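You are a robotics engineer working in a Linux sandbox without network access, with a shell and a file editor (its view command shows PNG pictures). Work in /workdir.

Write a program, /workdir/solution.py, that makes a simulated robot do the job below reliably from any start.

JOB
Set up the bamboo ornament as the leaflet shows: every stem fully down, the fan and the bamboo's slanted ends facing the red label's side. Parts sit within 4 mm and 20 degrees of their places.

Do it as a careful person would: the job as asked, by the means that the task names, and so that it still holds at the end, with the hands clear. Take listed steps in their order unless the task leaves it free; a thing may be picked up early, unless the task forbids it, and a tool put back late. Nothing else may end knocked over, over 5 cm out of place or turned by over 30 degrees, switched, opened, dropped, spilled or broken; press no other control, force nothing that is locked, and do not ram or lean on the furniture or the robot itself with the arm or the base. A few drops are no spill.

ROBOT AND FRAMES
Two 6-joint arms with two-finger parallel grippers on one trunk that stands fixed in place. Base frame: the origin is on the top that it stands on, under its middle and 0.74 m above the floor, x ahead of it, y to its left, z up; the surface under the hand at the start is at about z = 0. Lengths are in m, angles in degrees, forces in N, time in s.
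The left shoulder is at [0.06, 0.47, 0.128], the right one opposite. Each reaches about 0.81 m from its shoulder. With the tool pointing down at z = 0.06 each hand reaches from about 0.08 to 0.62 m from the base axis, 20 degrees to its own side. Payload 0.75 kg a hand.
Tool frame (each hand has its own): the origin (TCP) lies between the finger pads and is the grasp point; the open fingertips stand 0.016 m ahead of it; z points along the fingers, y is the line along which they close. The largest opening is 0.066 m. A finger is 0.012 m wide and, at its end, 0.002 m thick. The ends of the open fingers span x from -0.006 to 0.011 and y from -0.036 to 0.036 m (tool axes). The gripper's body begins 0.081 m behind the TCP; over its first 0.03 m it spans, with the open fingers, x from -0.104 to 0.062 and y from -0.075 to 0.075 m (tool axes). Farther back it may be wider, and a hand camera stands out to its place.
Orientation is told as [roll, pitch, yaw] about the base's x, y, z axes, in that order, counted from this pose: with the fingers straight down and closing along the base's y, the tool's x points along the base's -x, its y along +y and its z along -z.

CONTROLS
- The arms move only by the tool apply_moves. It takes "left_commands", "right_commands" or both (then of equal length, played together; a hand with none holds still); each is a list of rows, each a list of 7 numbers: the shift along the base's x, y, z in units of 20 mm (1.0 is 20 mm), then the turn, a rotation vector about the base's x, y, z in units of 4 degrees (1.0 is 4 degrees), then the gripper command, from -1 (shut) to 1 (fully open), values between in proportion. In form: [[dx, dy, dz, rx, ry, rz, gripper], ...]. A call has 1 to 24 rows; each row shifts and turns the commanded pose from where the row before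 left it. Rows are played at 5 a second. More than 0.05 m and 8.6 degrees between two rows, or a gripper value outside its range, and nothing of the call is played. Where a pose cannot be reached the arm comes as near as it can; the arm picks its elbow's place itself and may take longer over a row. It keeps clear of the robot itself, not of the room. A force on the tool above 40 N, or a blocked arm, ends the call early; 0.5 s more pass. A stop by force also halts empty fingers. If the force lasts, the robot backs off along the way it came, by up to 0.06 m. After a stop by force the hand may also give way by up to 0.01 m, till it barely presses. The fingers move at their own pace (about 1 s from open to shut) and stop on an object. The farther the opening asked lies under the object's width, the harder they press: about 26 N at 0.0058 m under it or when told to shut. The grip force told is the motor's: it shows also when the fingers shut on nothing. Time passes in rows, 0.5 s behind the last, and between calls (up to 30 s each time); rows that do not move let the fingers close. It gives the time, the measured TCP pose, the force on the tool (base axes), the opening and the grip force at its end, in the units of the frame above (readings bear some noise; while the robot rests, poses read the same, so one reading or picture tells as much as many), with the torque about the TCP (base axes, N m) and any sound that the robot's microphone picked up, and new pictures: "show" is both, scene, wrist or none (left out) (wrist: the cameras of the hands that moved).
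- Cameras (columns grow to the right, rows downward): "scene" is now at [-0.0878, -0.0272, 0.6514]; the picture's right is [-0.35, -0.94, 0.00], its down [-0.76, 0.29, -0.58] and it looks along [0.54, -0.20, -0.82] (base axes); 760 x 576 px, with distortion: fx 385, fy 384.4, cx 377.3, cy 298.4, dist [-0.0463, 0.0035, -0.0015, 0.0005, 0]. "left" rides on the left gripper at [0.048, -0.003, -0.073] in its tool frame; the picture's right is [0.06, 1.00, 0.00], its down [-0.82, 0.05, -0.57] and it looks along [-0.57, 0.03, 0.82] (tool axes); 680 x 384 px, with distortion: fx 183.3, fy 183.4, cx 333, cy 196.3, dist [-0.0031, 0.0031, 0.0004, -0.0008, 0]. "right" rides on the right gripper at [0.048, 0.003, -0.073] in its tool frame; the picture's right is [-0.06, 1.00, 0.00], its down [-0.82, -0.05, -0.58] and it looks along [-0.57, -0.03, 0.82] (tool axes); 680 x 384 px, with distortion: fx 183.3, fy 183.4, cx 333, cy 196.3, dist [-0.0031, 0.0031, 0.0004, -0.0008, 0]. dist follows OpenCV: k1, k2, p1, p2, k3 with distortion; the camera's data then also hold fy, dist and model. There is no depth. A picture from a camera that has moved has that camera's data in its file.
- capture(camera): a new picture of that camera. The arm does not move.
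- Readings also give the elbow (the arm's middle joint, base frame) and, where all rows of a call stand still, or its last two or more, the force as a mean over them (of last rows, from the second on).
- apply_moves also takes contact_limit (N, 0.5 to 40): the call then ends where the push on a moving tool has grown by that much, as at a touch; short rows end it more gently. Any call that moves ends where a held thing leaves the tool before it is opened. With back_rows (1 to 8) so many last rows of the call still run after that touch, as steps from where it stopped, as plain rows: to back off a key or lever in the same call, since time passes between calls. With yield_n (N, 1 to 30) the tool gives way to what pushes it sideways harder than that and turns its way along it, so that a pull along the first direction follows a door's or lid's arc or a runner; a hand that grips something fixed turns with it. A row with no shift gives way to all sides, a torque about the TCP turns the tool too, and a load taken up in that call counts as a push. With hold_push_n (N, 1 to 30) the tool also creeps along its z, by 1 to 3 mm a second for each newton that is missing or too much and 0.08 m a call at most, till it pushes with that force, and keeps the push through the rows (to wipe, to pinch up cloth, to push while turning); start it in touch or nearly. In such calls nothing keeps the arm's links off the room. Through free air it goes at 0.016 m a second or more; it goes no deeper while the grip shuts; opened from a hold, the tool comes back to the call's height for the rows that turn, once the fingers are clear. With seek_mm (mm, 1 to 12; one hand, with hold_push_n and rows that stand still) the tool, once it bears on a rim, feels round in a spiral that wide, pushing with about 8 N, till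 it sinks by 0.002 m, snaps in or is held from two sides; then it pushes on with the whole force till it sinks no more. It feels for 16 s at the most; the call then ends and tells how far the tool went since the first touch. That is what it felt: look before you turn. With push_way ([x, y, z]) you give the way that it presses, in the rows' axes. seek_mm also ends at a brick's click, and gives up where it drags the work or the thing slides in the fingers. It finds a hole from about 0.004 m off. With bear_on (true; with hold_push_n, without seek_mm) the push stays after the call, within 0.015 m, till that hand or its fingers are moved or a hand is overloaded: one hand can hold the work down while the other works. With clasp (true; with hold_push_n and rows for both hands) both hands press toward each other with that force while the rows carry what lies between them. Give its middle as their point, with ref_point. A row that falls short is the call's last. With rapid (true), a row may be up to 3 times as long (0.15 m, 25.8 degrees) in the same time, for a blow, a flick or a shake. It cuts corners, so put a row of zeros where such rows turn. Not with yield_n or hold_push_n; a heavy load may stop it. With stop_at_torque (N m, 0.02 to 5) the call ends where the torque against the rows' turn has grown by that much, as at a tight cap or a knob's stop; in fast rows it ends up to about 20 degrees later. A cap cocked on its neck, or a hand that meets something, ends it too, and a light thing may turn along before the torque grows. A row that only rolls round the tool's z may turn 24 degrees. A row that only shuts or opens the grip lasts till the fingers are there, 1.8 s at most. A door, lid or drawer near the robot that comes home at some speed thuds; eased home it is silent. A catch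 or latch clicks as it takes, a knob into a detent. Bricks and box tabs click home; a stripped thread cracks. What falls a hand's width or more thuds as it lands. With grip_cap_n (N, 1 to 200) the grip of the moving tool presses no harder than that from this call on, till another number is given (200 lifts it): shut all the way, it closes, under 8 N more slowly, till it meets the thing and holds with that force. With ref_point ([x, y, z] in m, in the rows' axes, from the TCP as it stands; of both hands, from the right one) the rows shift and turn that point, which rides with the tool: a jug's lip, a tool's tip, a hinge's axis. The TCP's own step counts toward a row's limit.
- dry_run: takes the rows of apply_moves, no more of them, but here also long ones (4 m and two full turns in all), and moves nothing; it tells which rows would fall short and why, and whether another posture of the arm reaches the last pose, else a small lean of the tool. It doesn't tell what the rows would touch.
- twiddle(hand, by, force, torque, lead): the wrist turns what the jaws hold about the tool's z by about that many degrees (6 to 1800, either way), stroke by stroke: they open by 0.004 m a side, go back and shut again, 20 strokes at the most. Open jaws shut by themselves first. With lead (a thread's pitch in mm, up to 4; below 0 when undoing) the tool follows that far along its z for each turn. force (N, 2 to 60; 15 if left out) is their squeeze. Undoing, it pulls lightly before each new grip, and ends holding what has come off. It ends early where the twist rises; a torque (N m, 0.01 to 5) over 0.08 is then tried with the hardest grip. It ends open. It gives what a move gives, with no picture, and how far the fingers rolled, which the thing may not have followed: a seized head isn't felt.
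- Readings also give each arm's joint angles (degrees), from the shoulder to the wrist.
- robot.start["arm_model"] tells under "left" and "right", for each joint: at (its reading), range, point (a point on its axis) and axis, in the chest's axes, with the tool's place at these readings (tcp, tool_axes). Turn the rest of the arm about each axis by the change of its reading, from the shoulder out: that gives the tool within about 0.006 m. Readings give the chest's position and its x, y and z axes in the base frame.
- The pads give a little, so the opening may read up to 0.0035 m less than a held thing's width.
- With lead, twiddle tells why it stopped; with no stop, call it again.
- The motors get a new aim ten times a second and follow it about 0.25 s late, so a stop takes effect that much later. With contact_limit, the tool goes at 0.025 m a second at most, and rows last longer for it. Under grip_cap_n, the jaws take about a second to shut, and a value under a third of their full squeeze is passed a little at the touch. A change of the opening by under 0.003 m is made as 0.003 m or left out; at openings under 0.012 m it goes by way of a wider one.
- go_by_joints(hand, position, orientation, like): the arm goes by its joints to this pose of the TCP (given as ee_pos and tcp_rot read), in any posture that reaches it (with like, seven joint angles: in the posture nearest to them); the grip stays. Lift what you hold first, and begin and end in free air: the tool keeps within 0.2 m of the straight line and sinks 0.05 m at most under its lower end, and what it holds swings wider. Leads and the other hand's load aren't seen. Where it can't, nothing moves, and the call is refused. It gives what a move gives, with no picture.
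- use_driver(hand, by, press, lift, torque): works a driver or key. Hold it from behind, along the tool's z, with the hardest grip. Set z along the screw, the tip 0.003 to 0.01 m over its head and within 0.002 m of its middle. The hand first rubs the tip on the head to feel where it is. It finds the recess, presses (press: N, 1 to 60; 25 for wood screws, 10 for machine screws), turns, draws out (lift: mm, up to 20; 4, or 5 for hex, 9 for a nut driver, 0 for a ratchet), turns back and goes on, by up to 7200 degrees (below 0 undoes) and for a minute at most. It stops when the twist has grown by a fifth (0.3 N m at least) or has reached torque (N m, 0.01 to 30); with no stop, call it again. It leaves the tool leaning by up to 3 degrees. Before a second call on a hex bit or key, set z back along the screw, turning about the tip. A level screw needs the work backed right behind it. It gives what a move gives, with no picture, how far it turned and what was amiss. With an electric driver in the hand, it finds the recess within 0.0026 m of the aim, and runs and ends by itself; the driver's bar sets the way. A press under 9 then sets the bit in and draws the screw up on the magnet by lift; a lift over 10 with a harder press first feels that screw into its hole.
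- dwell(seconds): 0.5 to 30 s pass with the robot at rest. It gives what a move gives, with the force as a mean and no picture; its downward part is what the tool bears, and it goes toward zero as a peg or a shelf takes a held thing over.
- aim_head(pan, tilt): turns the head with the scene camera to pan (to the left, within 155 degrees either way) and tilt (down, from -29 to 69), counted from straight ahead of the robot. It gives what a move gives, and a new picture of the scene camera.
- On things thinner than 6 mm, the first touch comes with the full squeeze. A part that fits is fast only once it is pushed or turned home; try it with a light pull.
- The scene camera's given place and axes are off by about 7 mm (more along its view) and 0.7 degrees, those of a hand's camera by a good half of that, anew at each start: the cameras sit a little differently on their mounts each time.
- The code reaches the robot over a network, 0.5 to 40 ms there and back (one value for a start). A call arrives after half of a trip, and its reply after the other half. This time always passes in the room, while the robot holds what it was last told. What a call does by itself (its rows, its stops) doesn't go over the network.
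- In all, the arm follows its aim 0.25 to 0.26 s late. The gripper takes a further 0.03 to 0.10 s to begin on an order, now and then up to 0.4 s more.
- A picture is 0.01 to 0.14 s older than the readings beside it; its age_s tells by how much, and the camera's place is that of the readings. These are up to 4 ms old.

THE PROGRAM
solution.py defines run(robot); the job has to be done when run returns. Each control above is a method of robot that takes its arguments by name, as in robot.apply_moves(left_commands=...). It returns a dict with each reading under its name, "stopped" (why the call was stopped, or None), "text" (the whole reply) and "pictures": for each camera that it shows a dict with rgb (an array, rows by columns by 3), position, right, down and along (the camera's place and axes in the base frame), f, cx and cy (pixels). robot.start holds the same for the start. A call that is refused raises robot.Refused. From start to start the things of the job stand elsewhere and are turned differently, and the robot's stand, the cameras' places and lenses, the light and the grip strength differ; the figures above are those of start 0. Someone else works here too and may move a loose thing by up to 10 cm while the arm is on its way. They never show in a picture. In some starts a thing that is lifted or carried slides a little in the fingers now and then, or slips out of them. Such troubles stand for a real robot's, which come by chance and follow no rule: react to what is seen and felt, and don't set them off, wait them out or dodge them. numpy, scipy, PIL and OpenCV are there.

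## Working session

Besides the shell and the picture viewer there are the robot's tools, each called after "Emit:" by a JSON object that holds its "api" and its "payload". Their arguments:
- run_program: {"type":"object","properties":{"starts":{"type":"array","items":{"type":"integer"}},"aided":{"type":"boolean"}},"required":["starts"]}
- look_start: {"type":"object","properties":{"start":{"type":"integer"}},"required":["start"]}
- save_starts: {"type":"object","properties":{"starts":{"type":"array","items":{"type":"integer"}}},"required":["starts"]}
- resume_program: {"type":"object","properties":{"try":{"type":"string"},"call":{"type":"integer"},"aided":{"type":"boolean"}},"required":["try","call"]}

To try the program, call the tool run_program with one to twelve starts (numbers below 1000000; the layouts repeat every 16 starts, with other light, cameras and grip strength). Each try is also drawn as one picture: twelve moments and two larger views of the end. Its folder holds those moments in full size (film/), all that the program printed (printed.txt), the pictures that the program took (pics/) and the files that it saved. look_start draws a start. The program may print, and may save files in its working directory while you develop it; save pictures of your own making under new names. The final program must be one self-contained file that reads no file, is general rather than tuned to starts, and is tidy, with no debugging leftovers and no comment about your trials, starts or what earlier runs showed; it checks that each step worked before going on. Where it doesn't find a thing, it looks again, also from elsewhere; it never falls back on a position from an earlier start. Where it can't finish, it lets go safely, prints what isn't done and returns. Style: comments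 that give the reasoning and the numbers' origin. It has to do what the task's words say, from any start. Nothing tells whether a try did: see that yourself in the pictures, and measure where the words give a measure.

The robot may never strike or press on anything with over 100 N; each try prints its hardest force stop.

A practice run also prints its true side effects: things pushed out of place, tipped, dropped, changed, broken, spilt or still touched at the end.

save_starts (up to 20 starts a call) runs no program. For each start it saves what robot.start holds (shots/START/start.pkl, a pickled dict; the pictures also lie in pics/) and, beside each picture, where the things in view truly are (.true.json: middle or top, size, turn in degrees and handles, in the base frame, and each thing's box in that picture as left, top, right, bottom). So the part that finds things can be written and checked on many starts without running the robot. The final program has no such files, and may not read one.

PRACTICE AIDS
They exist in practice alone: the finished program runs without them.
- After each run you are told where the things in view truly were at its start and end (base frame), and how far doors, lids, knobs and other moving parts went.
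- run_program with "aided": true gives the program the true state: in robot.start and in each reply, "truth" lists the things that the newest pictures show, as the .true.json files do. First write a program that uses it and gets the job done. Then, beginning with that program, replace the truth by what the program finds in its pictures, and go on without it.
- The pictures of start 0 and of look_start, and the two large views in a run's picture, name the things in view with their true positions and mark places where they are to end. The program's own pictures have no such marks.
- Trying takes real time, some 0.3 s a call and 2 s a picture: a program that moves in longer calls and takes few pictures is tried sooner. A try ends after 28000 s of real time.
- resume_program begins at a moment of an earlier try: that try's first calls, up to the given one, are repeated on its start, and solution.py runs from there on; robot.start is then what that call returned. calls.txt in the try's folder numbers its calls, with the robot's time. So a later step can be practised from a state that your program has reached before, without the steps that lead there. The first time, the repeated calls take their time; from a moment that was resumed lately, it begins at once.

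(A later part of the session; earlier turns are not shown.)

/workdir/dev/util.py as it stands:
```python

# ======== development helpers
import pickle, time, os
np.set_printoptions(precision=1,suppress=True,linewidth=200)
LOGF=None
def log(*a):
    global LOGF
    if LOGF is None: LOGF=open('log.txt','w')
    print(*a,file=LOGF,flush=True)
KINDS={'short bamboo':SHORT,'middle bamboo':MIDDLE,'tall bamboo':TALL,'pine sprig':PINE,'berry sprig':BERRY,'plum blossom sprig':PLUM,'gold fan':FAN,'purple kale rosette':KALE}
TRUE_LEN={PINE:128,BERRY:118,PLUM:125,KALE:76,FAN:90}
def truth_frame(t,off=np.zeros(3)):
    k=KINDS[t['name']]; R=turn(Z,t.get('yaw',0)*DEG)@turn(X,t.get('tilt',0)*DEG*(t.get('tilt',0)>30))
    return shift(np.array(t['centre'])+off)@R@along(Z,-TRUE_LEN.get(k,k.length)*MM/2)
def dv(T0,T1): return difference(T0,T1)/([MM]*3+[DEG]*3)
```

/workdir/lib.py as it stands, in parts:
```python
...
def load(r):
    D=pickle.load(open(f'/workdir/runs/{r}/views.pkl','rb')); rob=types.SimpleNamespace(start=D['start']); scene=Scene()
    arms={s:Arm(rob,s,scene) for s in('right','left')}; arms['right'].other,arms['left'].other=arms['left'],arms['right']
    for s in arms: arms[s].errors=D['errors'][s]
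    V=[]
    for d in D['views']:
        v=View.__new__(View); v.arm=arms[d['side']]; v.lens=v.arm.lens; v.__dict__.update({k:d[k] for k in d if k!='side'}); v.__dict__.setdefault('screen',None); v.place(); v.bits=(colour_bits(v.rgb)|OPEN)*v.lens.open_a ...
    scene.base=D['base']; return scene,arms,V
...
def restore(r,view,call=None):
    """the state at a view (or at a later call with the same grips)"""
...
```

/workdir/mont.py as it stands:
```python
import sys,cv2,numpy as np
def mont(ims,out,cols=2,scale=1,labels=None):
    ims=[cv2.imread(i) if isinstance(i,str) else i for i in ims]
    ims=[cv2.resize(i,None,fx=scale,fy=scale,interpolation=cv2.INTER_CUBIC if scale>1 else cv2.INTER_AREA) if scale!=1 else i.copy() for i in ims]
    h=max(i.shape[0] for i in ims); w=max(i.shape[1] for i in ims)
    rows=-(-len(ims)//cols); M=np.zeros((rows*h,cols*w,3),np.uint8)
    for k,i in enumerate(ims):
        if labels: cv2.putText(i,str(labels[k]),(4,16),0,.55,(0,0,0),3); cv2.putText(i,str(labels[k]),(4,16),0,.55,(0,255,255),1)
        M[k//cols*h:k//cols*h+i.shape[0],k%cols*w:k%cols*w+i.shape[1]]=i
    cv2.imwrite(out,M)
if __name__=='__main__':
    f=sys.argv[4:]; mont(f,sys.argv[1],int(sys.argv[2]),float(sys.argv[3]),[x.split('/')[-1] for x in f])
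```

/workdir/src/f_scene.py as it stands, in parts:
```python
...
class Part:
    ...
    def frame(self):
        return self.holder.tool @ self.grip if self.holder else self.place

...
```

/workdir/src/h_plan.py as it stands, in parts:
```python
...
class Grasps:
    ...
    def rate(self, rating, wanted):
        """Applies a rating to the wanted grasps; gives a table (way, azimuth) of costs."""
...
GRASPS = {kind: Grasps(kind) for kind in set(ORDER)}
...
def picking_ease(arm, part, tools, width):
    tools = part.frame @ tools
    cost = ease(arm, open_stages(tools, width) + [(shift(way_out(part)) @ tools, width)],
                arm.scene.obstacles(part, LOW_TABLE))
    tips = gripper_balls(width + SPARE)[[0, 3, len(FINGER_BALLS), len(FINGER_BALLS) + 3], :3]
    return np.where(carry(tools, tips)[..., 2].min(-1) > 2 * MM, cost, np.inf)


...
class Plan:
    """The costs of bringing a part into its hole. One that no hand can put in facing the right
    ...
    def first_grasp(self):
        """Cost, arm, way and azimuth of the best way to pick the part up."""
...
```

```bash
cd /workdir && cat lib.py | head -150; cat t87.py; cat t85.py; ls runs | tail -30
```

```text
import pickle,sys,time,types,glob
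exec(''.join(open(f).read() for f in sorted(glob.glob('/workdir/src/*.py'))+['/workdir/dev/util.py']))
from mont import mont
def load(r):
    D=pickle.load(open(f'/workdir/runs/{r}/views.pkl','rb')); rob=types.SimpleNamespace(start=D['start']); scene=Scene()
    arms={s:Arm(rob,s,scene) for s in('right','left')}; arms['right'].other,arms['left'].other=arms['left'],arms['right']
    for s in arms: arms[s].errors=D['errors'][s]
    V=[]
    for d in D['views']:
        v=View.__new__(View); v.arm=arms[d['side']]; v.lens=v.arm.lens; v.__dict__.update({k:d[k] for k in d if k!='side'}); v.__dict__.setdefault('screen',None); v.place(); v.bits=(colour_bits(v.rgb)|OPEN)*v.lens.open_area(v.arm.camera,v.opening); V.append(v)
    scene.base=D['base']; return scene,arms,V
def rect(v,frame,x,y,res=.25):
    xs=np.arange(x[0],x[1],res); ys=np.arange(y[1],y[0],-res); P=np.stack([*np.meshgrid(xs,ys),np.zeros((len(ys),len(xs)))],-1)*MM
    uv=v.pixels(carry(frame,P.reshape(-1,3))).reshape(len(ys),len(xs),2).astype(np.float32)
    return cv2.remap(v.rgb[...,::-1].copy(),uv[...,0],uv[...,1],cv2.INTER_CUBIC)
def ticks(im,x,y,res=.25,step=10):
    im=im.copy()
    for t in range(int(np.ceil(x[0]/step))*step,int(x[1]),step):
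        c=int((t-x[0])/res); cv2.line(im,(c,im.shape[0]-8),(c,im.shape[0]),(255,255,0),1); cv2.putText(im,str(t),(c-8,im.shape[0]-10),0,.3,(255,255,0),1)
    for t in range(int(np.ceil(y[0]/step))*step,int(y[1]),step):
        r=int((y[1]-t)/res); cv2.line(im,(0,r),(8,r),(255,255,0),1); cv2.putText(im,str(t),(10,r+3),0,.3,(255,255,0),1)
    return im

def recal(sc,arms,V):
    S=[(v,*h) for v in V if v.tag=='survey' for h in [find_holes(v)] if h]; sc.base,m=calibrate([arms['right'],arms['left']],S)
    for v in V: v.place()
    b=[t for v in V for t in v.truth or [] if t['name']=='ornament base']
    if b: sc.off=sc.base[:3,3]-np.array(b[0]['centre'])*[1,1,0]

RUNS=sorted(r[5:] for r in glob.glob('/workdir/runs/00[89]_*'.replace('/workdir/','')))
import os
def loadc(r):
    """load, with a cached recalibration"""
    sc,arms,V=load(r); f=f'/workdir/runs/{r}/cal.pkl'
    if not os.path.exists(f):
        S=[(v,*h) for v in V if v.tag.startswith(('survey','close')) for h in [find_holes(v)] if h]; A=[arms['right'],arms['left']]
        base,m=calibrate(A,S); base,m=calibrate(A,[s for s,x in zip(S,m) if x<1.1])
        pickle.dump((base,{s:a.errors for s,a in arms.items()}),open(f,'wb'))
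    sc.base,e=pickle.load(open(f,'rb'))
    for s in arms: arms[s].errors=e[s]
    for v in V: v.place()
    b=[t for v in V for t in v.truth or [] if t['name']=='ornament base'][0]
    c=np.array(b['centre'])*[1,1,0]; sc.T=shift(sc.base[:3,3]-c)
    return sc,arms,V
def things(V):
    th={}
    for v in V:
        for t in v.truth or []:
            n=t['name']
            if n=='pine sprig':
                k=[k for k in th if k.startswith('pine') and norm(np.subtract(th[k]['centre'],t['centre']))<.02]
                n=k[0] if k else f'pine{len(th)}'
            th.setdefault(n,t)
    return th
def true_scene(sc,V):
    th=things([v for v in V if v.tag=='survey']); allth=things(V)
    sc.parts=[Part(KINDS[t['name']],sc.T@truth_frame(t)) for t in th.values() if t['name'] in KINDS]; sc.stands={}
    for n,t in allth.items():
        F=sc.T@shift(np.array(t['centre'])*[1,1,0])@turn(Z,t.get('yaw',0)*DEG)
        if 'stand' in n:
            a,b=np.array(t['size'][:2])*500; sc.stands[round(a),round(b)]=Solid(F,(-a,a),(-b,b),(0,28))
        if 'leaflet' in n: sc.leaflet=F@along(Y,-.0965)
    sc.unseen=[]
def draw(v,look,frame,im=None,col=(0,255,255),k=1,solids=None):
    if im is None: im=cv2.resize(v.rgb[...,::-1],None,fx=k,fy=k,interpolation=cv2.INTER_CUBIC)
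    P=outline(look,frame,v)[0]; W=carry(frame,P)
    if solids is not None and len(W): W=W[unhidden(v.eye,W,solids)]
    for x,y in (v.pixels(W)+.5)*k-.5: cv2.circle(im,(int(round(x)),int(round(y))),1 if k>2 else 0,col,-1)
    return im
def crop(v,look,frames,size=300,solids=None,gamma=.7):
    P=v.pixels(carry(frames[0],np.vstack([p.points for p in look.pieces]))); P=np.clip(P,0,v.lens.size); c=(P.min(0)+P.max(0))/2; h=max((P.max(0)-P.min(0)).max()/2*1.2,20); k=size/2/h
    M=np.array([[k,0,size/2-k*c[0]],[0,k,size/2-k*c[1]]]); im=cv2.warpAffine(v.rgb[...,::-1],M,(size,size),flags=cv2.INTER_CUBIC); im=(255*(im/255.)**gamma).astype(np.uint8)
    for F,col in zip(frames,[(255,255,0),(0,0,255),(255,0,255)]):
        W=carry(F,outline(look,F,v)[0])
        if solids is not None and len(W): W=W[unhidden(v.eye,W,solids)]
        for x,y in v.pixels(W)@M[:,:2].T+M[:,2]: cv2.circle(im,(int(round(x*8)),int(round(y*8))),6,col,-1,cv2.LINE_AA,3)
    return im
def err(p,F):
    """centre error (mm), axis error, yaw error"""
    c=np.array([[0,0,p.kind.length*MM/2]]); d=(carry(F,c)-carry(p.frame,c))[0]/MM
    return d,np.arccos(np.clip(F[:3,2]@p.frame[:3,2],-1,1))/DEG,(wrapped((heading(F)-heading(p.frame))*(2 if p.kind is FAN else 1))/(2 if p.kind is FAN else 1)/DEG if p.kind.faces else 0)
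def paint(v):
    im=(cv2.cvtColor(v.rgb,cv2.COLOR_RGB2GRAY)[...,None]*np.ones(3)*.3).astype(np.uint8)
    for b,c in [(PALE,(200,200,200)),(WOOD,(120,190,210)),(BROWN,(20,70,140)),(NEEDLES,(200,160,0)),(GREEN,(0,220,0)),(GOLD,(0,255,255)),(RED,(0,0,255)),(PINK,(200,130,255)),(PURPLE,(255,0,150))]: im[v.bits&b>0]=c
    im[v.bits==0]=0
    return im

def load2(r):
    """a traced run of the full program"""
    if not r.startswith('/'): r=glob.glob(f'/workdir/runs/*{r}')[-1]
    D=pickle.load(open(f'{r}/views.pkl','rb')); rob=types.SimpleNamespace(start=D['start']); scene=Scene()
    arms={s:Arm(rob,s,scene) for s in('right','left')}; arms['right'].other,arms['left'].other=arms['left'],arms['right']
    for s in arms: arms[s].errors=D['errors'][s]
    class VS:
        def __init__(s): s.c={}
        def __len__(s): return len(D['views'])
        def __getitem__(s,n):
            if isinstance(n,slice): return [s[i] for i in range(*n.indices(len(s)))]
            if n not in s.c:
                d=D['views'][n]
                v=View.__new__(View); v.arm=arms[d['side']]; v.lens=v.arm.lens; v.__dict__.update({k:d[k] for k in d if k not in('side','jpg')}); v.rgb=cv2.imdecode(d['jpg'],1); v.n=n; v.place(); v.bits=(colour_bits(v.rgb)|OPEN)*v.lens.open_area(v.arm.camera,v.opening); s.c[n]=v
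            return s.c[n]
    return D,scene,arms,VS()
def set_state(sc,st):
    sc.base,sc.leaflet=st['base'],st['leaflet']; sc.unseen=[]
    sc.stands={h:Solid(f@along(Z,-STAND_TOP/2*MM),(-h[0],h[0]),(-h[1],h[1]),(0,STAND_TOP)) for h,f in st['stands'].items()}
    for p,(F,lost,holder) in zip(sc.parts,st['parts']): p.place=F; p.lost=lost or bool(holder)
def fit_views(D,V,n):
    f=D['fits'][n]; vs=[V[i] for i in f['views']]
    for v,c in zip(vs,f['cams']): v.camera=c
    return f,vs
def kind_of(name): return next(k for k in ORDER if k.name==name)
def restore(r,view,call=None):
    """the state at a view (or at a later call with the same grips)"""
    D,sc,arms,V=load2(r); v=V[view]; set_state(sc,v.state); mv=D['moves']
    def at(c):
        for a in arms.values():
            for m in mv[:c][::-1]:
                if m[0]==a.side: a.reading=m[2]; a.width=m[4]; a.opening=m[4]; break
    at(v.call)
    for p,s in zip(sc.parts,v.state['parts']):
        if s[2]: p.lost=False; p.pass_to(arms[s[2]])
    if call: at(call)
    return D,sc,arms,V
def blockers(arm,q,lim=.02):
    c,r=arm_balls(q,arm.shoulder,arm.on_tool())
    for s in arm.scene.obstacles():
        d=s.distance(c)-r
        if d.min()<lim: print('   solid',(s.frame[:3,3]/MM).round().tolist(),(s.half/MM).round().tolist(),'ball',d.argmin(),'of',len(c),round(d.min()/MM))
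    oc,orr=arm.other.claim(); d=cdist(c,oc)-orr-r[:,None]
    if d.min()<lim: print('   other',round(d.min()/MM))
from lib import *
import sys
part=int(sys.argv[-1]) if len(sys.argv)>1 else 0
cases=[]
for r in sorted(glob.glob('/workdir/runs/01[789]_*')):
    D=pickle.load(open(r+'/views.pkl','rb')); seen=set()
    for n,f in enumerate(D['fits']):
        if 'bamboo' in f['name'] and f['tag']=='take_stock' and abs(f['frame'][2,2])<.5 and f['support']>.6 and min(f['views'])>=0:
            key=(f['name'],tuple((f['frame'][:2,3]/.03).round()))
            if key not in seen and len(seen)<3: seen.add(key); cases.append((r,n))
for r,n in cases[part::2]:
    D,sc,arms,V=load2(r); f,vs=fit_views(D,V,n); k=kind_of(f['name']); set_state(sc,max(vs,key=lambda v:v.n).state)
    me=[p for p in sc.parts if p.kind is k][0]; me.lost=True
    c=carry(f['frame'],[[0,0,k.length/2*MM]])[0]
    tr=[t for v in vs for t in v.truth or [] if t['name']==k.name and norm(t['centre']-c)<.03]
    if not tr: continue
    fits=[fit_standing(k,F,vs,sc,sc.things()) for F in [f['frame']]+look_alikes(k,f['frame'])]
    same=[x for x in fits if x.frame[:3,2]@f['frame'][:3,2]>0]; flip=[x for x in fits if x.frame[:3,2]@f['frame'][:3,2]<0]
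    right=abs(wrapped((tr[-1]['yaw']*DEG-heading(f['frame']))))<1.5
    print(r[-11:],n,k.name[:5],len(vs),'was %.2f'%f['support'],'same',[round(float(x.merit),2) for x in same],'flip',[round(float(x.merit),2) for x in flip],'yaw true %s est %.0f'%(tr[-1]['yaw'],heading(f['frame'])/DEG))
from lib import *
D,sc,arms,V=load2('018_start69')
for a,b in (126,131),(126,134):
  for rep in range(3):
    vs=V[a:b]; set_state(sc,V[131].state)
    for p in sc.parts:
        if p.kind is FAN: p.lost=True; hint=p.place
    t=time.process_time(); f=find_part(FAN,hint,vs,sc); print(a,b,f and ('%.2f/%d'%(f.merit,f.count),f.frame[:3,3].round(3),f.frame[:3,2].round(2)),'%.1fs'%(time.process_time()-t))
print([t for v in vs for t in v.truth or [] if t['name']=='gold fan'][-1])
D,sc,arms,V=load2('018_start69'); vs=V[0:15]; set_state(sc,V[15].state)
p=sc.parts[4]; hint=p.place; p.lost=True
for rep in range(3):
    f=find_part(PINE,None,vs,sc); print('%.2f/%d'%(f.merit,f.count),f.frame[:3,3].round(3),f.frame[:3,2].round(2))
017_start50
017_start52
017_start57
017_start58
017_start61
017_start62
017_start67
017_start71
018_start64
018_start65
018_start66
018_start68
018_start69
018_start70
018_start72
018_start73
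018_start74
018_start76
019_start101
019_start77
019_start78
019_start79
019_start81
019_start83
019_start85
019_start86
019_start87
019_start89
019_start90
019_start97
```

```bash
cd /workdir && cat dev/trace.py; cat dev/drop.py; cat summ.py; cat sv.py
```

```text
# ======== development trace (not part of the final program)
import pickle, time, os, functools, traceback
np.set_printoptions(precision=1, suppress=True, linewidth=250)
_LOG = []
def log(*a):
    if not _LOG: _LOG.append(open('log.txt', 'w'))
    print(*a, file=_LOG[0], flush=True)
_T = dict(views=[], moves=[], fits=[], time=0, truth=[], job=None, depth=0, calls=0)
_NAMES = {'purple kale rosette': 'kale rosette'}
def dv(a, b): return difference(a, b) / ([MM] * 3 + [DEG] * 3)
def _state(sc):
    return dict(base=sc.base, leaflet=sc.leaflet, stands={h: s.frame for h, s in sc.stands.items()},
                parts=[(None if p.frame is None else p.frame.copy(), p.lost, p.holder and p.holder.side) for p in sc.parts])
_call = Arm.call
def _call2(self, control, **k):
    r = _call(self, control, **k); _T['time'] = r['time']; _T['calls'] += 1
    if r.get('truth'): _T['truth'] = r['truth']
    if r.get('heard'): log('   HEARD', r['heard'], r['time'], 'call', _T['calls'])
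    if r.get('stopped'): log('   STOPPED', r['stopped'], r['time'], 'call', _T['calls'], self.width, self.force)
    _T['reply'] = r; _T['moves'].append((self.side, k.get(self.side + '_commands'), self.reading, self.force, self.width, r['time'], r['stopped'], _T.get('tag'), self.load and self.load.kind.name))
    return r
Arm.call = _call2
_vinit = View.__init__
def _vinit2(self, arm, reply):
    _vinit(self, arm, reply); self.n = len(_T['views'])
    _T['views'].append(dict(tag=_T.get('tag', ''), side=arm.side, reading=self.reading, opening=self.opening, screen=self.screen, call=_T['calls'],
                            jpg=cv2.imencode('.png', self.rgb)[1], truth=reply.get('truth'), t=reply['time'], state=_state(arm.scene)))
View.__init__ = _vinit2
def _truth_of(part):
    sc = _T['job'].scene
    c = [t for t in _T['truth'] if _NAMES.get(t['name'], t['name']) == part.kind.name]
    b = [t for t in _T['truth'] if t['name'] == 'ornament base']
    if b: _T['off'] = sc.base[:3, 3] - np.array(b[0]['centre']) * [1, 1, 0]
    if not c or part.frame is None or 'off' not in _T: return ''
    L = {PINE: 128, BERRY: 118, PLUM: 125, KALE: 76}.get(part.kind, part.kind.length)
    mine = part.point(L / 2); t = min(c, key=lambda t: norm(t['centre'] + _T['off'] - mine))
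    return 'TRUE %s tilt %s/%.0f yaw %s/%.0f' % ((t['centre'] + _T['off'] - mine) / MM, t.get('tilt'), np.arccos(part.frame[2, 2]) / DEG, t.get('yaw'), heading(part.frame) / DEG)
_locate = Fitter.locate
def _locate2(self, rng, by_colour=False):
    f = _locate(self, rng, by_colour); guess, views = self.guess, self.views
    name = next((k.name for k in ORDER if k.look is self.look), 'block')
    _T['fits'].append(dict(name=name, views=[getattr(v, 'n', -1) for v in views], cams=[v.camera for v in views], guess=guess.frame, pivot=guess.pivot, spread=guess.spread, frame=f.frame, support=f.merit, tag=_T.get('tag')))
    if _T.get('tag') not in ('take_stock', 'survey'):
        extra = ''
        if _T.get('part') is not None and _T['part'].kind.look is self.look:
            p = _T['part']; q = Part(p.kind, f.frame); extra = _truth_of(q)
            if not p.holder: extra += ' col %.2f' % agreement(self.look, f.frame[None], views, [v.sees(carry(f.frame, self.look.points), self.solids) for v in views])[0]
        log('      fit#%d' % (len(_T['fits']) - 1), name[:5], [getattr(v, 'n', -1) for v in views], '%.2f/%d' % (f.merit, f.count), 'BLIND' * bool(0.4 * DEG < guess.spread[4] < 0.6 * DEG), f.steps * guess.spread / ([MM] * 3 + [DEG] * 3), extra)
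    return f
Fitter.locate = _locate2
_jfit = Job.fit
def _jfit2(self, part, *a, **k):
    _T['part'] = part
    try: return _jfit(self, part, *a, **k)
    finally: _T['part'] = None
Job.fit = _jfit2
_find_part = find_part
def find_part(kind, hint, views, scene):
    f = _find_part(kind, hint, views, scene)
    log('    find', kind.name, len(views), f and '%.2f/%d' % (f.merit, f.count), f and f.frame[:3, 3] / MM, f and f.frame[:3, 2])
    return f
_calibrate = calibrate
def calibrate(arms, s):
    r = _calibrate(arms, s); _T['cal'] = r[1]; return r
_track = track_base
def track_base(views, scene):
    b = scene.base; r = _track(views, scene); d = dv(b, scene.base)[[0, 1, 5]]
    if not r or np.abs(d).max() > 1: log('      base', r, d)
    return r
def _wrap(cls, name, before=None, after=None):
    f = getattr(cls, name)
    @functools.wraps(f)
    def g(self, *a, **k):
        old = _T.get('tag'); 
        if before: _T['tag'] = name; log('[%.0f c%d cpu%.0f r%d]' % (_T['time'], _T['calls'], time.process_time(), time.time() % 100000), name, before(self, *a, **k))
        try: r = f(self, *a, **k)
        finally: _T['tag'] = old
        if after: log('    ', name, '->', after(self, r, *a, **k))
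        return r
    setattr(cls, name, g)
def _foot(job, part, mouth): return (part.point(0) - mouth) / MM
def _stock(j):
    return '\n' + '\n'.join('       %s %s %s' % (p.kind.name, 'LOST' if p.lost else '%s %s %.0f' % (p.frame[:3, 3] / MM, p.frame[:3, 2], heading(p.frame) / DEG), '') for p in j.scene.parts) + '\n       stands %s leaflet %s' % ([(h, s.frame[:2, 3] / MM) for h, s in j.scene.stands.items()], j.scene.leaflet is not None and (j.scene.leaflet[:2, 3] / MM, round(heading(j.scene.leaflet) / DEG)))
_wrap(Job, 'survey', lambda j: '', lambda j, r: (_T['cal'].round(2).tolist(), j.scene.base[:2, 3] / MM, heading(j.scene.base) / DEG, [a.errors[:6] / DEG for a in j.arms]))
_wrap(Job, 'take_stock', lambda j, v: len(v), lambda j, r, v: _stock(j))
_wrap(Job, 'search', lambda j: '')
_wrap(Job, 'inspect', lambda j: '', lambda j, r: j.missing())
_wrap(Job, 'fill', lambda j, h: '================ %d %s' % (h, ORDER[h].name))
_wrap(Job, 'pick', lambda j, arm, p, w, a: (arm.side, p.kind.name, 'h%d t%d d%d az%d' % (GRASPS[p.kind].height[w], GRASPS[p.kind].tilt[w], GRASPS[p.kind].depth[w], a * 10), _truth_of(p)),
      lambda j, r, arm, p, w, a: 'width %.1f force %s' % (arm.width / MM, arm.force))
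_wrap(Job, 'insert', lambda j, p, h, t: (p.holder.side, 'turned %.0f' % (t / DEG)))
_wrap(Job, 'hand_over', lambda j, p: '')
_wrap(Job, 'put_down', lambda j, p: '')
_wrap(Job, 'recover', lambda j, t, regrasp: ('TROUBLE', t, [a.width for a in j.arms]))
_wrap(Job, 'sight', None, lambda j, r, p, h, watching=False: 'foot %s axis %s' % (_foot(j, p, h), p.frame[:2, 2] / DEG))
_wrap(Job, 'verify', None, lambda j, r, ps, v: '; '.join('%s %s z %.1f yaw %.0f' % (p.kind.name[:5], 'LOST' if p.lost else '', p.frame[2, 3] / MM - HOLE_FLOOR, wrapped(heading(p.frame) - heading(j.scene.base)) / DEG) for p in ps))
_wrap(Plan, 'first_grasp', None, lambda p, r: 'cost %.1f' % r[0])
_wrap(Plan, 'seating', None, lambda p, r: 'cost %.1f' % r[0])
_lower, _nudge, _settle, _setop = Job.lower, Arm.nudge, Arm.settle, Arm.set_opening
def _lower2(self, part, hole, aside):
    _T['low'] = (self, part, hole); _T['steps'] = []
    try: return _lower(self, part, hole, aside)
    finally: _T['low'] = None; log('     lower', ' '.join(_T['steps']))
def _nudge2(self, offset):
    _nudge(self, offset)
    if _T.get('low'): _T['steps'].append('(%.1f %.1f %.1f|%.1f)' % (*_foot(*_T['low']), self.force[2]))
def _settle2(self, goal, within):
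    a = dv(ORIGIN, inverse(goal) @ self.tool); n = _T['calls']; _settle(self, goal, within)
    log('       settle', a, _T['calls'] - n, dv(ORIGIN, inverse(goal) @ self.tool))
def _setop2(self, o):
    _setop(self, o)
    if o == 0: log('       shut %.1f' % (self.width / MM), _T['reply'][self.side + '_grasp_force'])
Job.lower, Arm.nudge, Arm.settle, Arm.set_opening = _lower2, _nudge2, _settle2, _setop2
_jinit = Job.__init__
def _jinit2(self, robot): _jinit(self, robot); _T['job'] = self
Job.__init__ = _jinit2
_run = run
def run(robot):
    try: _run(robot)
    except Exception: log(traceback.format_exc()); raise
    finally:
        j = _T['job']; log('END', _T['time'], _T['calls'], 'pictures', len(_T['views']), 'cpu', time.process_time(), 'r', time.time() % 100000, j.missing())
        pickle.dump(dict(views=_T['views'], fits=_T['fits'], moves=_T['moves'], errors={a.side: a.errors for a in j.arms}, start=robot.start, base=j.scene.base), open('views.pkl', 'wb'))


# ======== development only: lets parts fall, to try the recovery
_D = dict(rng=None, plan={}, seen={})
_play = Arm.play
def _play2(self, rows, picture=False):
    part = self.load
    if _D['rng'] is None: _D['rng'] = np.random.default_rng(int(abs(self.robot.start['right_wrist_force'][0] * 1e3 + self.robot.start['left_ee_pos'][0] * 1e6)))
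    rng = _D['rng']
    if part and self.opening == 0 and len(rows) > 3 and _T.get('tag') in ('pick', 'insert'):
        if part not in _D['plan']: _D['plan'][part] = rng.integers(1, 22) if rng.random() < 0.28 else 10 ** 6
        left = _D['plan'][part]
        _D['plan'][part] -= len(rows)
        if 0 < left <= len(rows):
            _play(self, rows[:left]); rows = rows[left:]
            log('   DROP', part.kind.name, 'foot', part.point(0) / MM, 'axis', part.frame[:3, 2], 'call', _T['calls'])
            g = float(np.clip(2 * (self.width + 0.012) / WIDEST - 1, -1, 1))
            self.call('apply_moves', show='none', **{self.side + '_commands': [[0.] * 6 + [g]] * 3})
            self.call('apply_moves', show='none', **{self.side + '_commands': self.still(1)})
            return _play(self, self.still(1))
    return _play(self, rows, picture)
Arm.play = _play2
import sys,re,glob,numpy as np
for d in sorted(glob.glob(f'/workdir/runs/{sys.argv[1]}*')):
    try: L=open(d+'/log.txt').read().split('\n')
    except: continue
    print('##',d.split('/')[-1],[l for l in L if l.startswith('END')][:1]); cur='';pecks=0
    for n,l in enumerate(L,1):
        o=None
        if ' fill =' in l: cur=l.split('= ')[-1][:7]; pecks=0
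        if re.search(r'recover|HEARD|STOPPED|hand_over|put_down|\] search|base False|base True|LOST|Traceback|Error',l): o=l
        m=re.search(r'fit#\d+ (\w+).*? ([\d.]+)/(\d+) \[.*?\]( TRUE \[(.*?)\] tilt (\S+)/(\S+))?',l)
        if m and m[1]!='block':
            e=np.array(m[5].split(),float) if m[5] else np.zeros(3)
            if float(m[2])<.6 or np.hypot(*e[:2])>2.6 or abs(e[2])>3.2 or int(m[3])<40: o=l
        if l.strip().startswith('lower'):
            pecks+=1
            z=re.findall(r'(\S+)\|',l)
            if not z or float(z[-1])>-14: o=l
        if 'turned' in l and 'insert' in l and re.match(r'[012]',cur) and 'turned 0' not in l: o=l
        if 'take_stock' in l and '->' not in l and cur: o=l
        if 'inspect ->' in l and '[]' not in l: o=l
        if o: print(' ',n,cur,re.sub(r' +',' ',o.strip())[:190])
from lib import *
D,sc,arms,V=load2(sys.argv[1]); ns=list(map(int,sys.argv[2:]))
mont([(255*(V[n].rgb[...,::-1]/255.)**.8).astype(np.uint8) for n in ns],'v/a.png',3 if len(ns)>4 else 2,1,[f'{n} {V[n].arm.side} t{V[n].t}' for n in ns])
```

```bash
cd /workdir && cat > t88.py <<'EOF'
import pickle,glob,collections,numpy as np
H=collections.defaultdict(list)
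for r in sorted(glob.glob('runs/01[789]_*')):
    D=pickle.load(open(r+'/views.pkl','rb'))
    for n,f in enumerate(D['fits']):
        if f['tag'] in('inspect',) or (f['tag']=='insert' and abs(f['spread'][0]-.0007)<1e-6 and abs(f['spread'][2]-.004)<1e-6):
            if f['name']!='block': H[f['name'],f['tag']].append((round(float(f['support']),2),r[5:8]+r[14:],n))
for k in sorted(H):
    v=sorted(H[k]); print(k,len(v),'median',v[len(v)//2][0],[x for x in v[:4] if x[0]<.6])
EOF
python t88.py; grep -n "no way\|DROP\|find middle\|fill =" runs/019_start85/log.txt | cut -c1-200 | head -40
```

```text
('berry sprig', 'insert') 29 median 1.15 []
('berry sprig', 'inspect') 27 median 1.19 []
('gold fan', 'insert') 28 median 0.87 [(0.58, '01865', 472)]
('gold fan', 'inspect') 29 median 0.77 []
('kale rosette', 'insert') 25 median 1.01 []
('kale rosette', 'inspect') 27 median 1.01 []
('middle bamboo', 'insert') 40 median 0.69 [(0.13, '01990', 124), (0.21, '01990', 123), (0.3, '01990', 122), (0.4, '01990', 94)]
('middle bamboo', 'inspect') 27 median 0.69 [(0.52, '01750', 193), (0.55, '01986', 269), (0.57, '01866', 262)]
('pine sprig', 'insert') 60 median 0.85 [(0.48, '01752', 135), (0.55, '01750', 113)]
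('pine sprig', 'inspect') 56 median 0.91 []
('plum blossom sprig', 'insert') 28 median 0.93 []
('plum blossom sprig', 'inspect') 29 median 0.85 []
('short bamboo', 'insert') 39 median 0.88 []
('short bamboo', 'inspect') 27 median 0.7 [(0.55, '01987', 316), (0.56, '01872', 221)]
('tall bamboo', 'insert') 44 median 0.75 [(0.59, '01752', 97), (0.59, '01752', 117)]
('tall bamboo', 'inspect') 27 median 0.78 []
4:    find middle bamboo 15 0.83/595 [274.9  21.1   6.2] [ 0. -0.  1.]
24:[97 c23 cpu34 r88088] fill ================ 0 short bamboo
46:[176 c56 cpu39 r88199] fill ================ 1 middle bamboo
58:   DROP middle bamboo foot [276.  -80.4  91.2] axis [ 0. -0.  1.] call 65
72:    find middle bamboo 5 0.66/277 [252.9 -78.6  79.3] [ 0. -1. -0.]
85:[244 c81 cpu54 r88299] recover ('TROUBLE', Trouble('no way was found to take the middle bamboo'), [0.0659, 0.0659])
98:    find middle bamboo 5 0.83/315 [252.3 -78.7  78.8] [ 0. -1. -0.]
111:[298 c91 cpu64 r88375] recover ('TROUBLE', Trouble('no way was found to take the middle bamboo'), [0.0659, 0.0659])
124:    find middle bamboo 5 0.85/340 [252.2 -78.8  77.9] [ 0. -1.  0.]
137:[347 c100 cpu75 r88432] recover ('TROUBLE', Trouble('no way was found to take the middle bamboo'), [0.0659, 0.0659])
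150:    find middle bamboo 5 0.96/265 [251.5 -79.   78.7] [ 0. -1. -0.]
163:[405 c112 cpu84 r88509] recover ('TROUBLE', Trouble('no way was found to take the middle bamboo'), [0.0659, 0.0659])
176:    find middle bamboo 5 0.78/234 [253.1 -78.5  79.9] [ 0. -1. -0.]
189:[453 c122 cpu96 r88576] recover ('TROUBLE', Trouble('no way was found to take the middle bamboo'), [0.0659, 0.0659])
202:    find middle bamboo 5 0.76/379 [252.3 -78.9  79.1] [ 0. -1. -0.]
215:[507 c133 cpu104 r88639] recover ('TROUBLE', Trouble('no way was found to take the middle bamboo'), [0.0659, 0.0659])
228:    find middle bamboo 5 0.80/271 [251.3 -79.1  78. ] [ 0.1 -1.   0. ]
241:[559 c144 cpu114 r88702] recover ('TROUBLE', Trouble('no way was found to take the middle bamboo'), [0.0659, 0.0659])
254:    find middle bamboo 5 0.75/251 [253.2 -78.7  79.7] [ 0. -1. -0.]
```

```bash
cd /workdir && sed -n 46,100p runs/019_start85/log.txt | cut -c1-220; python sv.py 019_start85 30 31 32 33 34 35
```

```text
[176 c56 cpu39 r88199] fill ================ 1 middle bamboo
     first_grasp -> cost 0.4
[176 c56 cpu40 r88200] pick ('right', 'middle bamboo', 'h116 t10 d0 az0', 'TRUE [1.  0.2 0.3] tilt 0/0 yaw 2.0/2')
      fit#60 middl [25] 0.72/218  [ 0.6 -0.7 -0.1 -0.4 -0.4 -0.8] TRUE [0.4 0.8 0.4] tilt 0/1 yaw 2.0/1 col -0.03
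       settle [-0.7 -0.9  0.3 -0.9  0.6 -0.8] 0 [-0.7 -0.9  0.3 -0.9  0.6 -0.8]
       settle [-1.5 -0.2 -0.2 -0.1 -0.3  0. ] 0 [-1.5 -0.2 -0.2 -0.1 -0.3  0. ]
       shut 26.6 32.0
      fit#61 middl [26] 0.82/241  [-0.2 -0.  -0.2  1.   1.9 -0.8] TRUE [2.  1.3 0.3] tilt 1/2 yaw 1.0/0
      fit#62 block [26] 1.36/64  [ 0.9  0.6  0.   0.   0.  -0.2] 
     pick -> width 26.6 force [ -4.7 -14.2  -5. ]
     seating -> cost 0.4
[193 c64 cpu41 r88223] insert ('right', 'turned 0')
   DROP middle bamboo foot [276.  -80.4  91.2] axis [ 0. -0.  1.] call 65
[200 c68 cpu41 r88232] recover ('TROUBLE', Trouble('the middle bamboo has slipped out of the fingers'), [0.0, 0.0659])
[205 c71 cpu41 r88237] search 
      fit#63 short [27, 28, 29, 30, 31] 0.78/139  [ 0.1 -0.4 -0.3  0.1 -0.8  0.8] TRUE [-0.7  1.4  0.5] tilt 0/1 yaw -79.0/-78 col 0.44
      fit#64 tall  [27, 28, 29, 30, 31] 0.75/167  [ 0.4 -0.6  0.4 -0.1  0.3 -1.2] TRUE [2.6 0.9 0.2] tilt 0/0 yaw -33.0/-32 col 0.44
      fit#65 pine  [27, 28, 29, 30, 31] 1.14/160  [ 0.2  0.  -1.1 -0.2  0.2  0. ] TRUE [-1.   1.5  0.6] tilt 90/90 yaw 23.0/23 col 0.62
      fit#66 pine  [27, 28, 29, 30, 31] 0.97/170  [ 1.6  0.1 -1.2 -0.2 -0.8  0. ] TRUE [0.4 2.8 5.6] tilt 90/88 yaw 104.0/105 col 0.58
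      fit#67 berry [27, 28, 29, 30, 31] 1.25/145  [ 0.4  0.  -0.4  0.1  0.1  0. ] TRUE [-2.7  1.5  0.1] tilt 0/0 yaw -89.0/-111 col 0.57
      fit#68 plum  [27, 28, 29, 30, 31] 0.79/20  [-0.   0.4 -0.1  0.2  0.   0. ] TRUE [-2.8  1.2  0.5] tilt 0/0 yaw -89.0/84 col -0.03
      fit#69 gold  [27, 28, 29, 30, 31] 1.08/114  [ 0.9  1.  -0.3 -2.2  0.5  0.9] TRUE [ 1.4  1.4 -0.2] tilt 0/2 yaw -29.0/153 col 0.60
      fit#70 kale  [27, 28, 29, 30, 31] 1.33/109  [ 0.1 -0.   1.1  0.1 -0.2  0. ] TRUE [ 2.7 -0.4 -1.7] tilt 0/0 yaw -60.0/-133 col 0.12
      fit#71 block [27, 28, 29, 30, 31] 0.75/343  [ 0.1 -0.   0.   0.   0.  -0.2] 
      fit#72 block [27, 28, 29, 30, 31] 0.79/407  [-0.5 -0.1  0.   0.   0.  -0.1] 
[244 c81 cpu46 r88289] take_stock 5
    find middle bamboo 5 0.66/277 [252.9 -78.6  79.3] [ 0. -1. -0.]
     take_stock -> 
       short bamboo [ 292.9 -156.7   35.3] [ 0. -0.  1.] -79 
       middle bamboo [252.9 -78.5  79.3] [ 0. -1. -0.] 2 
       tall bamboo [233.4 123.5   5.9] [-0. -0.  1.] -31 
       pine sprig [ 137.  -202.3   15.1] [ 0.4 -0.9 -0. ] 23 
       pine sprig [ 180.  -132.5    7.6] [-1.  -0.2  0. ] 104 
       berry sprig [ 280.7 -363.7    6.3] [-0. -0.  1.] -111 
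       plum blossom sprig [ 282.2 -435.7    6.1] [-0. -0.  1.] 84 
       gold fan [200.2   6.6   6.5] [-0. -0.  1.] 152 
       kale rosette [365.3 122.2   0.6] [-0. -0.  1.] -133 
       stands [((83, 64), array([221.5,  58.8])), ((64, 64), array([ 319.5, -398.5]))] leaflet (array([ 428.1, -247.5]), -85)
     first_grasp -> cost inf
[244 c81 cpu54 r88299] recover ('TROUBLE', Trouble('no way was found to take the middle bamboo'), [0.0659, 0.0659])
[244 c81 cpu54 r88299] search 
      fit#90 short [32, 33, 34, 35, 36] 0.85/232  [-0.8 -0.3 -0.2 -0.3 -0.1 -2.8] TRUE [-0.6  0.5  0.5] tilt 0/0 yaw -79.0/-81 col 0.46
      fit#91 tall  [32, 33, 34, 35, 36] 0.87/178  [ 0.1 -0.6  0.4 -0.2  0.3 -2. ] TRUE [2.7 0.4 0.2] tilt 0/0 yaw -33.0/-33 col 0.48
      fit#92 pine  [32, 33, 34, 35, 36] 1.02/154  [-0.   0.2 -0.9 -0.2  0.2  0. ] TRUE [-1.   1.5  0.6] tilt 90/90 yaw 23.0/23 col 0.60
      fit#93 pine  [32, 33, 34, 35, 36] 1.15/221  [ 0.8 -3.3 -1.1 -2.6  0.1  0. ] TRUE [0.3 2.  0.9] tilt 90/90 yaw 104.0/104 col 0.64
      fit#94 berry [32, 33, 34, 35, 36] 1.19/150  [ 0.3 -0.3  0.1 -0.2  0.2  0. ] TRUE [-2.5  1.  -0.4] tilt 0/0 yaw -89.0/-111 col 0.46
      fit#95 plum  [32, 33, 34, 35, 36] 0.99/69  [-1.   0.6  0.2 -0.4  0.4  0. ] TRUE [-2.9  2.1  0.2] tilt 0/0 yaw -89.0/84 col 0.21
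      fit#96 gold  [32, 33, 34, 35, 36] 0.88/137  [ 0.8  0.2  0.3 -0.  -0.1  0.4] TRUE [ 1.5  1.4 -0.8] tilt 0/0 yaw -29.0/152 col 0.26
      fit#97 kale  [32, 33, 34, 35, 36] 1.32/126  [-0.3 -0.1  0.1 -0.1 -0.2  0. ] TRUE [ 2.5 -1.  -0.7] tilt 0/0 yaw -60.0/-133 col 0.37
      fit#98 block [32, 33, 34, 35, 36] 0.77/546  [ 0.  -0.3  0.   0.   0.  -0.3] 
      fit#99 block [32, 33, 34, 35, 36] 0.79/376  [-0.5 -0.3  0.   0.   0.  -0.1] 
[298 c91 cpu61 r88369] take_stock 5
    find middle bamboo 5 0.83/315 [252.3 -78.7  78.8] [ 0. -1. -0.]
     take_stock -> 
       short bamboo [ 292.7 -156.9   35.3] [ 0. -0.  1.] -79 
```

View /workdir/v/a.png

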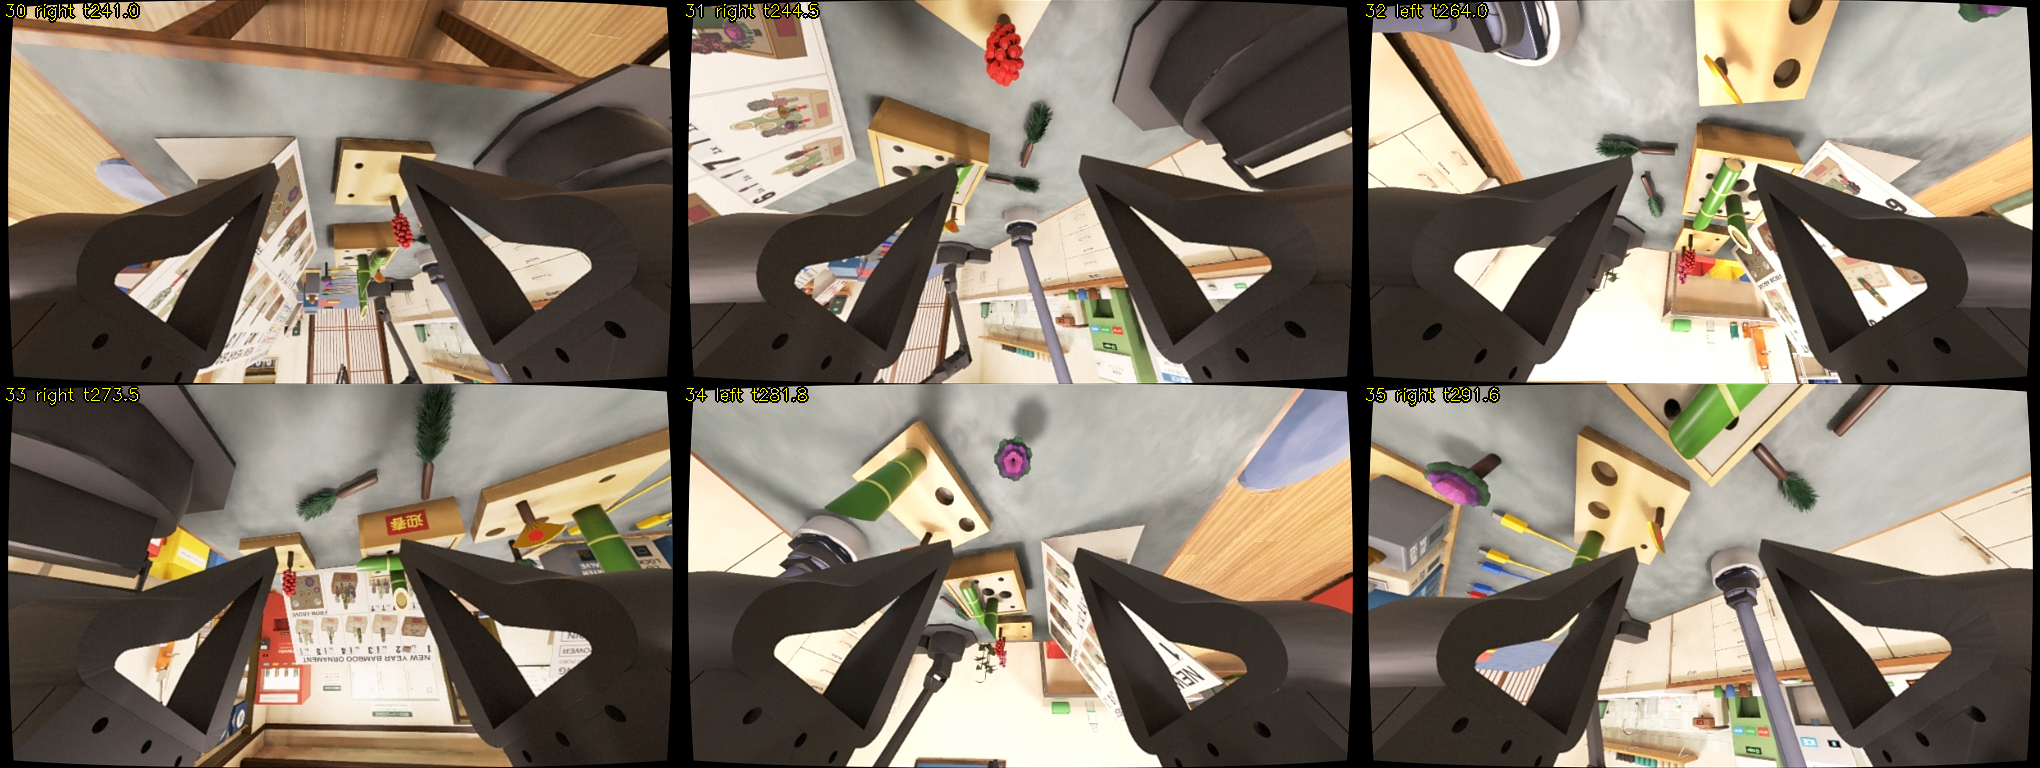

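```bash
cd /workdir && cat src/b_kin.py | sed -n 1,140p; cat > t89.py <<'EOF'
from lib import *
D,sc,arms,V=restore('019_start85',37)
p=sc.parts[1]; print(p.lost,p.frame.round(3)); p.lost=False
G=GRASPS[p.kind]
for a in arms.values():
    c=G.rate(lambda *g: picking_ease(a,p,*g),G.usable); print(a.side,c.min(),np.isfinite(c).sum())
pl=Plan(list(arms.values()),p,1,0); print(pl.first_grasp())
EOF
python t89.py
```

```text
# ---------------------------------------------------------------- the arm's geometry
# Link lengths and the upper arm's crank are those of robot.start["arm_model"]. The joint limits
# are its ranges less a reserve; the wrist is kept bent one way, clear of its singular posture,
# so that every tool pose has one posture and the robot's own choice agrees with ours.
UPPER_ARM, CRANK, FOREARM, WRIST_TO_TCP = 0.30594, 11.31 * DEG, 0.3, 0.19974
SHOULDERS = {"left": np.array([0.06, 0.47, 0.128]), "right": np.array([0.06, -0.47, 0.128])}
LOWEST = np.array([-165, -96, 22, -162, 14, -162]) * DEG
HIGHEST = np.array([165, 65, 170, 162, 120, 162]) * DEG
WIDEST = 0.066


def links(q, shoulder):
    """Tool pose, elbow and wrist for joint angles q (..., 6)."""
    upper = turn(Z, q[..., 0]) @ turn(Y, q[..., 1] + CRANK)
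    fore = upper @ turn(Y, q[..., 2] - CRANK)
    tool = fore @ turn(Z, q[..., 3]) @ turn(Y, q[..., 4]) @ turn(Z, q[..., 5])
    elbow = shoulder + UPPER_ARM * upper[..., :3, 2]
    wrist = elbow + FOREARM * fore[..., :3, 2]
    tool[..., :3, 3] = wrist + WRIST_TO_TCP * tool[..., :3, 2]
    return tool, elbow, wrist


def posture(tool, shoulder):
    """Joint angles for tool poses, and how far they keep from the limits (below 0: no way)."""
    wrist = tool[..., :3, 3] - WRIST_TO_TCP * tool[..., :3, 2] - shoulder
    waist = np.arctan2(wrist[..., 1], wrist[..., 0])
    cosine = (norm(wrist) ** 2 - UPPER_ARM ** 2 - FOREARM ** 2) / (2 * UPPER_ARM * FOREARM)
    bend = np.arccos(np.clip(cosine, -1, 1))
    lean = (np.arctan2(norm(wrist[..., :2]), wrist[..., 2])
            - np.arctan2(FOREARM * np.sin(bend), UPPER_ARM + FOREARM * np.cos(bend)))
    hand = turn(Y, -lean - bend) @ turn(Z, -waist) @ tool
    q = np.stack([waist, lean - CRANK, bend + CRANK,
                  np.arctan2(hand[..., 1, 2], hand[..., 0, 2]),
                  np.arccos(np.clip(hand[..., 2, 2], -1, 1)),
                  np.arctan2(hand[..., 2, 1], -hand[..., 2, 0])], -1)
    return q, np.minimum(q - LOWEST, HIGHEST - q).min(-1)


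def tool_facing(azimuth, tilt):
    """The tool tilted from straight down toward an azimuth, its camera on the lower side."""
    return turn(Z, azimuth) @ turn(Y, np.pi - np.asarray(tilt))


# The gripper as balls (x, y, z, radius in mm, tool axes), from the task's figures and from
# pictures of one hand taken by the other. A finger is a wedge: (z, from x, to x, thickness).
FINGER = [(15, -3, 8, 2.5), (10, -4.5, 9.5, 4), (4, -7, 11.5, 6), (-3, -9.5, 13.5, 8.5),
          (-12, -13, 16.5, 11.5), (-23, -17, 20, 15.5), (-35, -22, 24, 19.5),
          (-47, -25, 27, 23), (-65, -21, 22, 26)]
FINGER_BALLS = MM * np.array([(x, t / 2, z, t / 2) for z, x0, x1, t in FINGER for x in
                              np.linspace(x0 + t / 2, x1 - t / 2, 3 if z < 0 else 4)])
BODY_BALLS = MM * np.array(
    [(x, y, -86, 12) for x in (-11, 12) for y in np.linspace(-66, 66, 9)]      # finger rail
    + [(-30, y, -86, 12) for y in (-18, 0, 18)] + [(-50, 0, -100, 16)]        # bracket
    + [(-86, 0, -116, 33), (48, 0, -82, 19), (32, 0, -92, 12)]                # both cameras
    + [(-10, 0, -113, 33), (-5, 0, -145, 32), (0, 0, -175, 34), (0, 0, -200, 36)])  # to the wrist


def gripper_balls(opening):
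    """(n, 4) in tool axes, the fingers first."""
    finger = FINGER_BALLS + [0, opening / 2, 0, 0]
    return np.vstack([finger, finger * [1, -1, 1, 1], BODY_BALLS])


def arm_balls(q, shoulder, on_tool):
    """Centres (..., n, 3) and radii (n) of the whole arm, with the given balls on its tool."""
    tool, elbow, wrist = links(q, shoulder)
    fore = np.linspace(0, 0.86, 7)[:, None]
    upper = np.linspace(0.56, 0.88, 4)[:, None]
    centres = np.concatenate([carry(tool, on_tool[:, :3]),
                              elbow[..., None, :] * (1 - fore) + wrist[..., None, :] * fore,
                              shoulder * (1 - upper) + elbow[..., None, :] * upper], -2)
    return centres, np.r_[on_tool[:, 3], [0.045] * 7, [0.055] * 4]


# ---------------------------------------------------------------- obstacles

class Solid:
    """A box with rounded upright edges; fully rounded, a cylinder. Sizes in mm, in its frame.
    Its top may be cut off at a slant, down by `slant` mm toward -y, or be domed."""

    def __init__(self, frame, x, y, z, rounding=0.0, slant=0.0, dome=0.0):
        spans = MM * np.array([x, y, z], float)
        self.half = (spans[:, 1] - spans[:, 0]) / 2
        self.frame = frame @ shift(spans.mean(1))
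        self.rounding, self.slant, self.dome = rounding * MM, slant * MM, dome * MM
        self.extent = np.abs(self.frame[:3, :3]) @ self.half

    def distance(self, points):
        local = (points - self.frame[:3, 3]) @ self.frame[:3, :3]
        beyond = np.abs(local) - self.half
        side = corner_distance(beyond[:, 0], beyond[:, 1], self.rounding)
        distance = corner_distance(side, beyond[:, 2], self.dome)
        if self.slant:
            normal = unit(np.array([0, -self.slant, 2 * self.half[1]]))
            distance = np.maximum(distance, (local - self.half) @ normal)
        return distance


def corner_distance(a, b, radius):
    a, b = a + radius, b + radius
    return np.hypot(np.maximum(a, 0), np.maximum(b, 0)) + np.minimum(np.maximum(a, b), 0) - radius


def cylinder(frame, radius, z, **top):
    return Solid(frame, (-radius, radius), (-radius, radius), z, radius, **top)


AMPLE = 0.03  # gaps are not worked out beyond this


def gaps(centres, radii, solids, balls=None):
    """The gap between each ball and the nearest solid, or the nearest of some other balls."""
    points = centres.reshape(-1, 3)
    size = np.broadcast_to(radii, centres.shape[:-1]).ravel()
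    gap = np.full(len(points), AMPLE)
    columns = np.ascontiguousarray(points.T)

    def within(middle, extent):
        near = np.flatnonzero(np.abs(columns[2] - middle[2]) < size + (extent[2] + AMPLE))
        for i in (1, 0):
            near = near[np.abs(columns[i, near] - middle[i]) < size[near] + (extent[i] + AMPLE)]
        return near

    for solid in solids:
        near = within(solid.frame[:3, 3], solid.extent)
        if len(near):
            gap[near] = np.minimum(gap[near], solid.distance(points[near]) - size[near])
    if balls is not None:
        others, other_radii = balls
        low, high = (others - other_radii[:, None]).min(0), (others + other_radii[:, None]).max(0)
        near = within((low + high) / 2, (high - low) / 2)
        for some in np.array_split(near, len(near) // 4000 + 1):
            apart = cdist(points[some], others) - other_radii
            gap[some] = np.minimum(gap[some], apart.min(1) - size[some])
    return gap.reshape(centres.shape[:-1])


True [[ 0.7 -0.7  0.   0.3]
 [ 0.  -0.  -1.  -0.1]
 [ 0.7  0.7 -0.   0.1]
 [ 0.   0.   0.   1. ]]
right inf 0
left inf 0
(np.float64(inf), <lib.Arm object at 0x7fd531a802f0>, np.int64(0), np.int64(0))
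```

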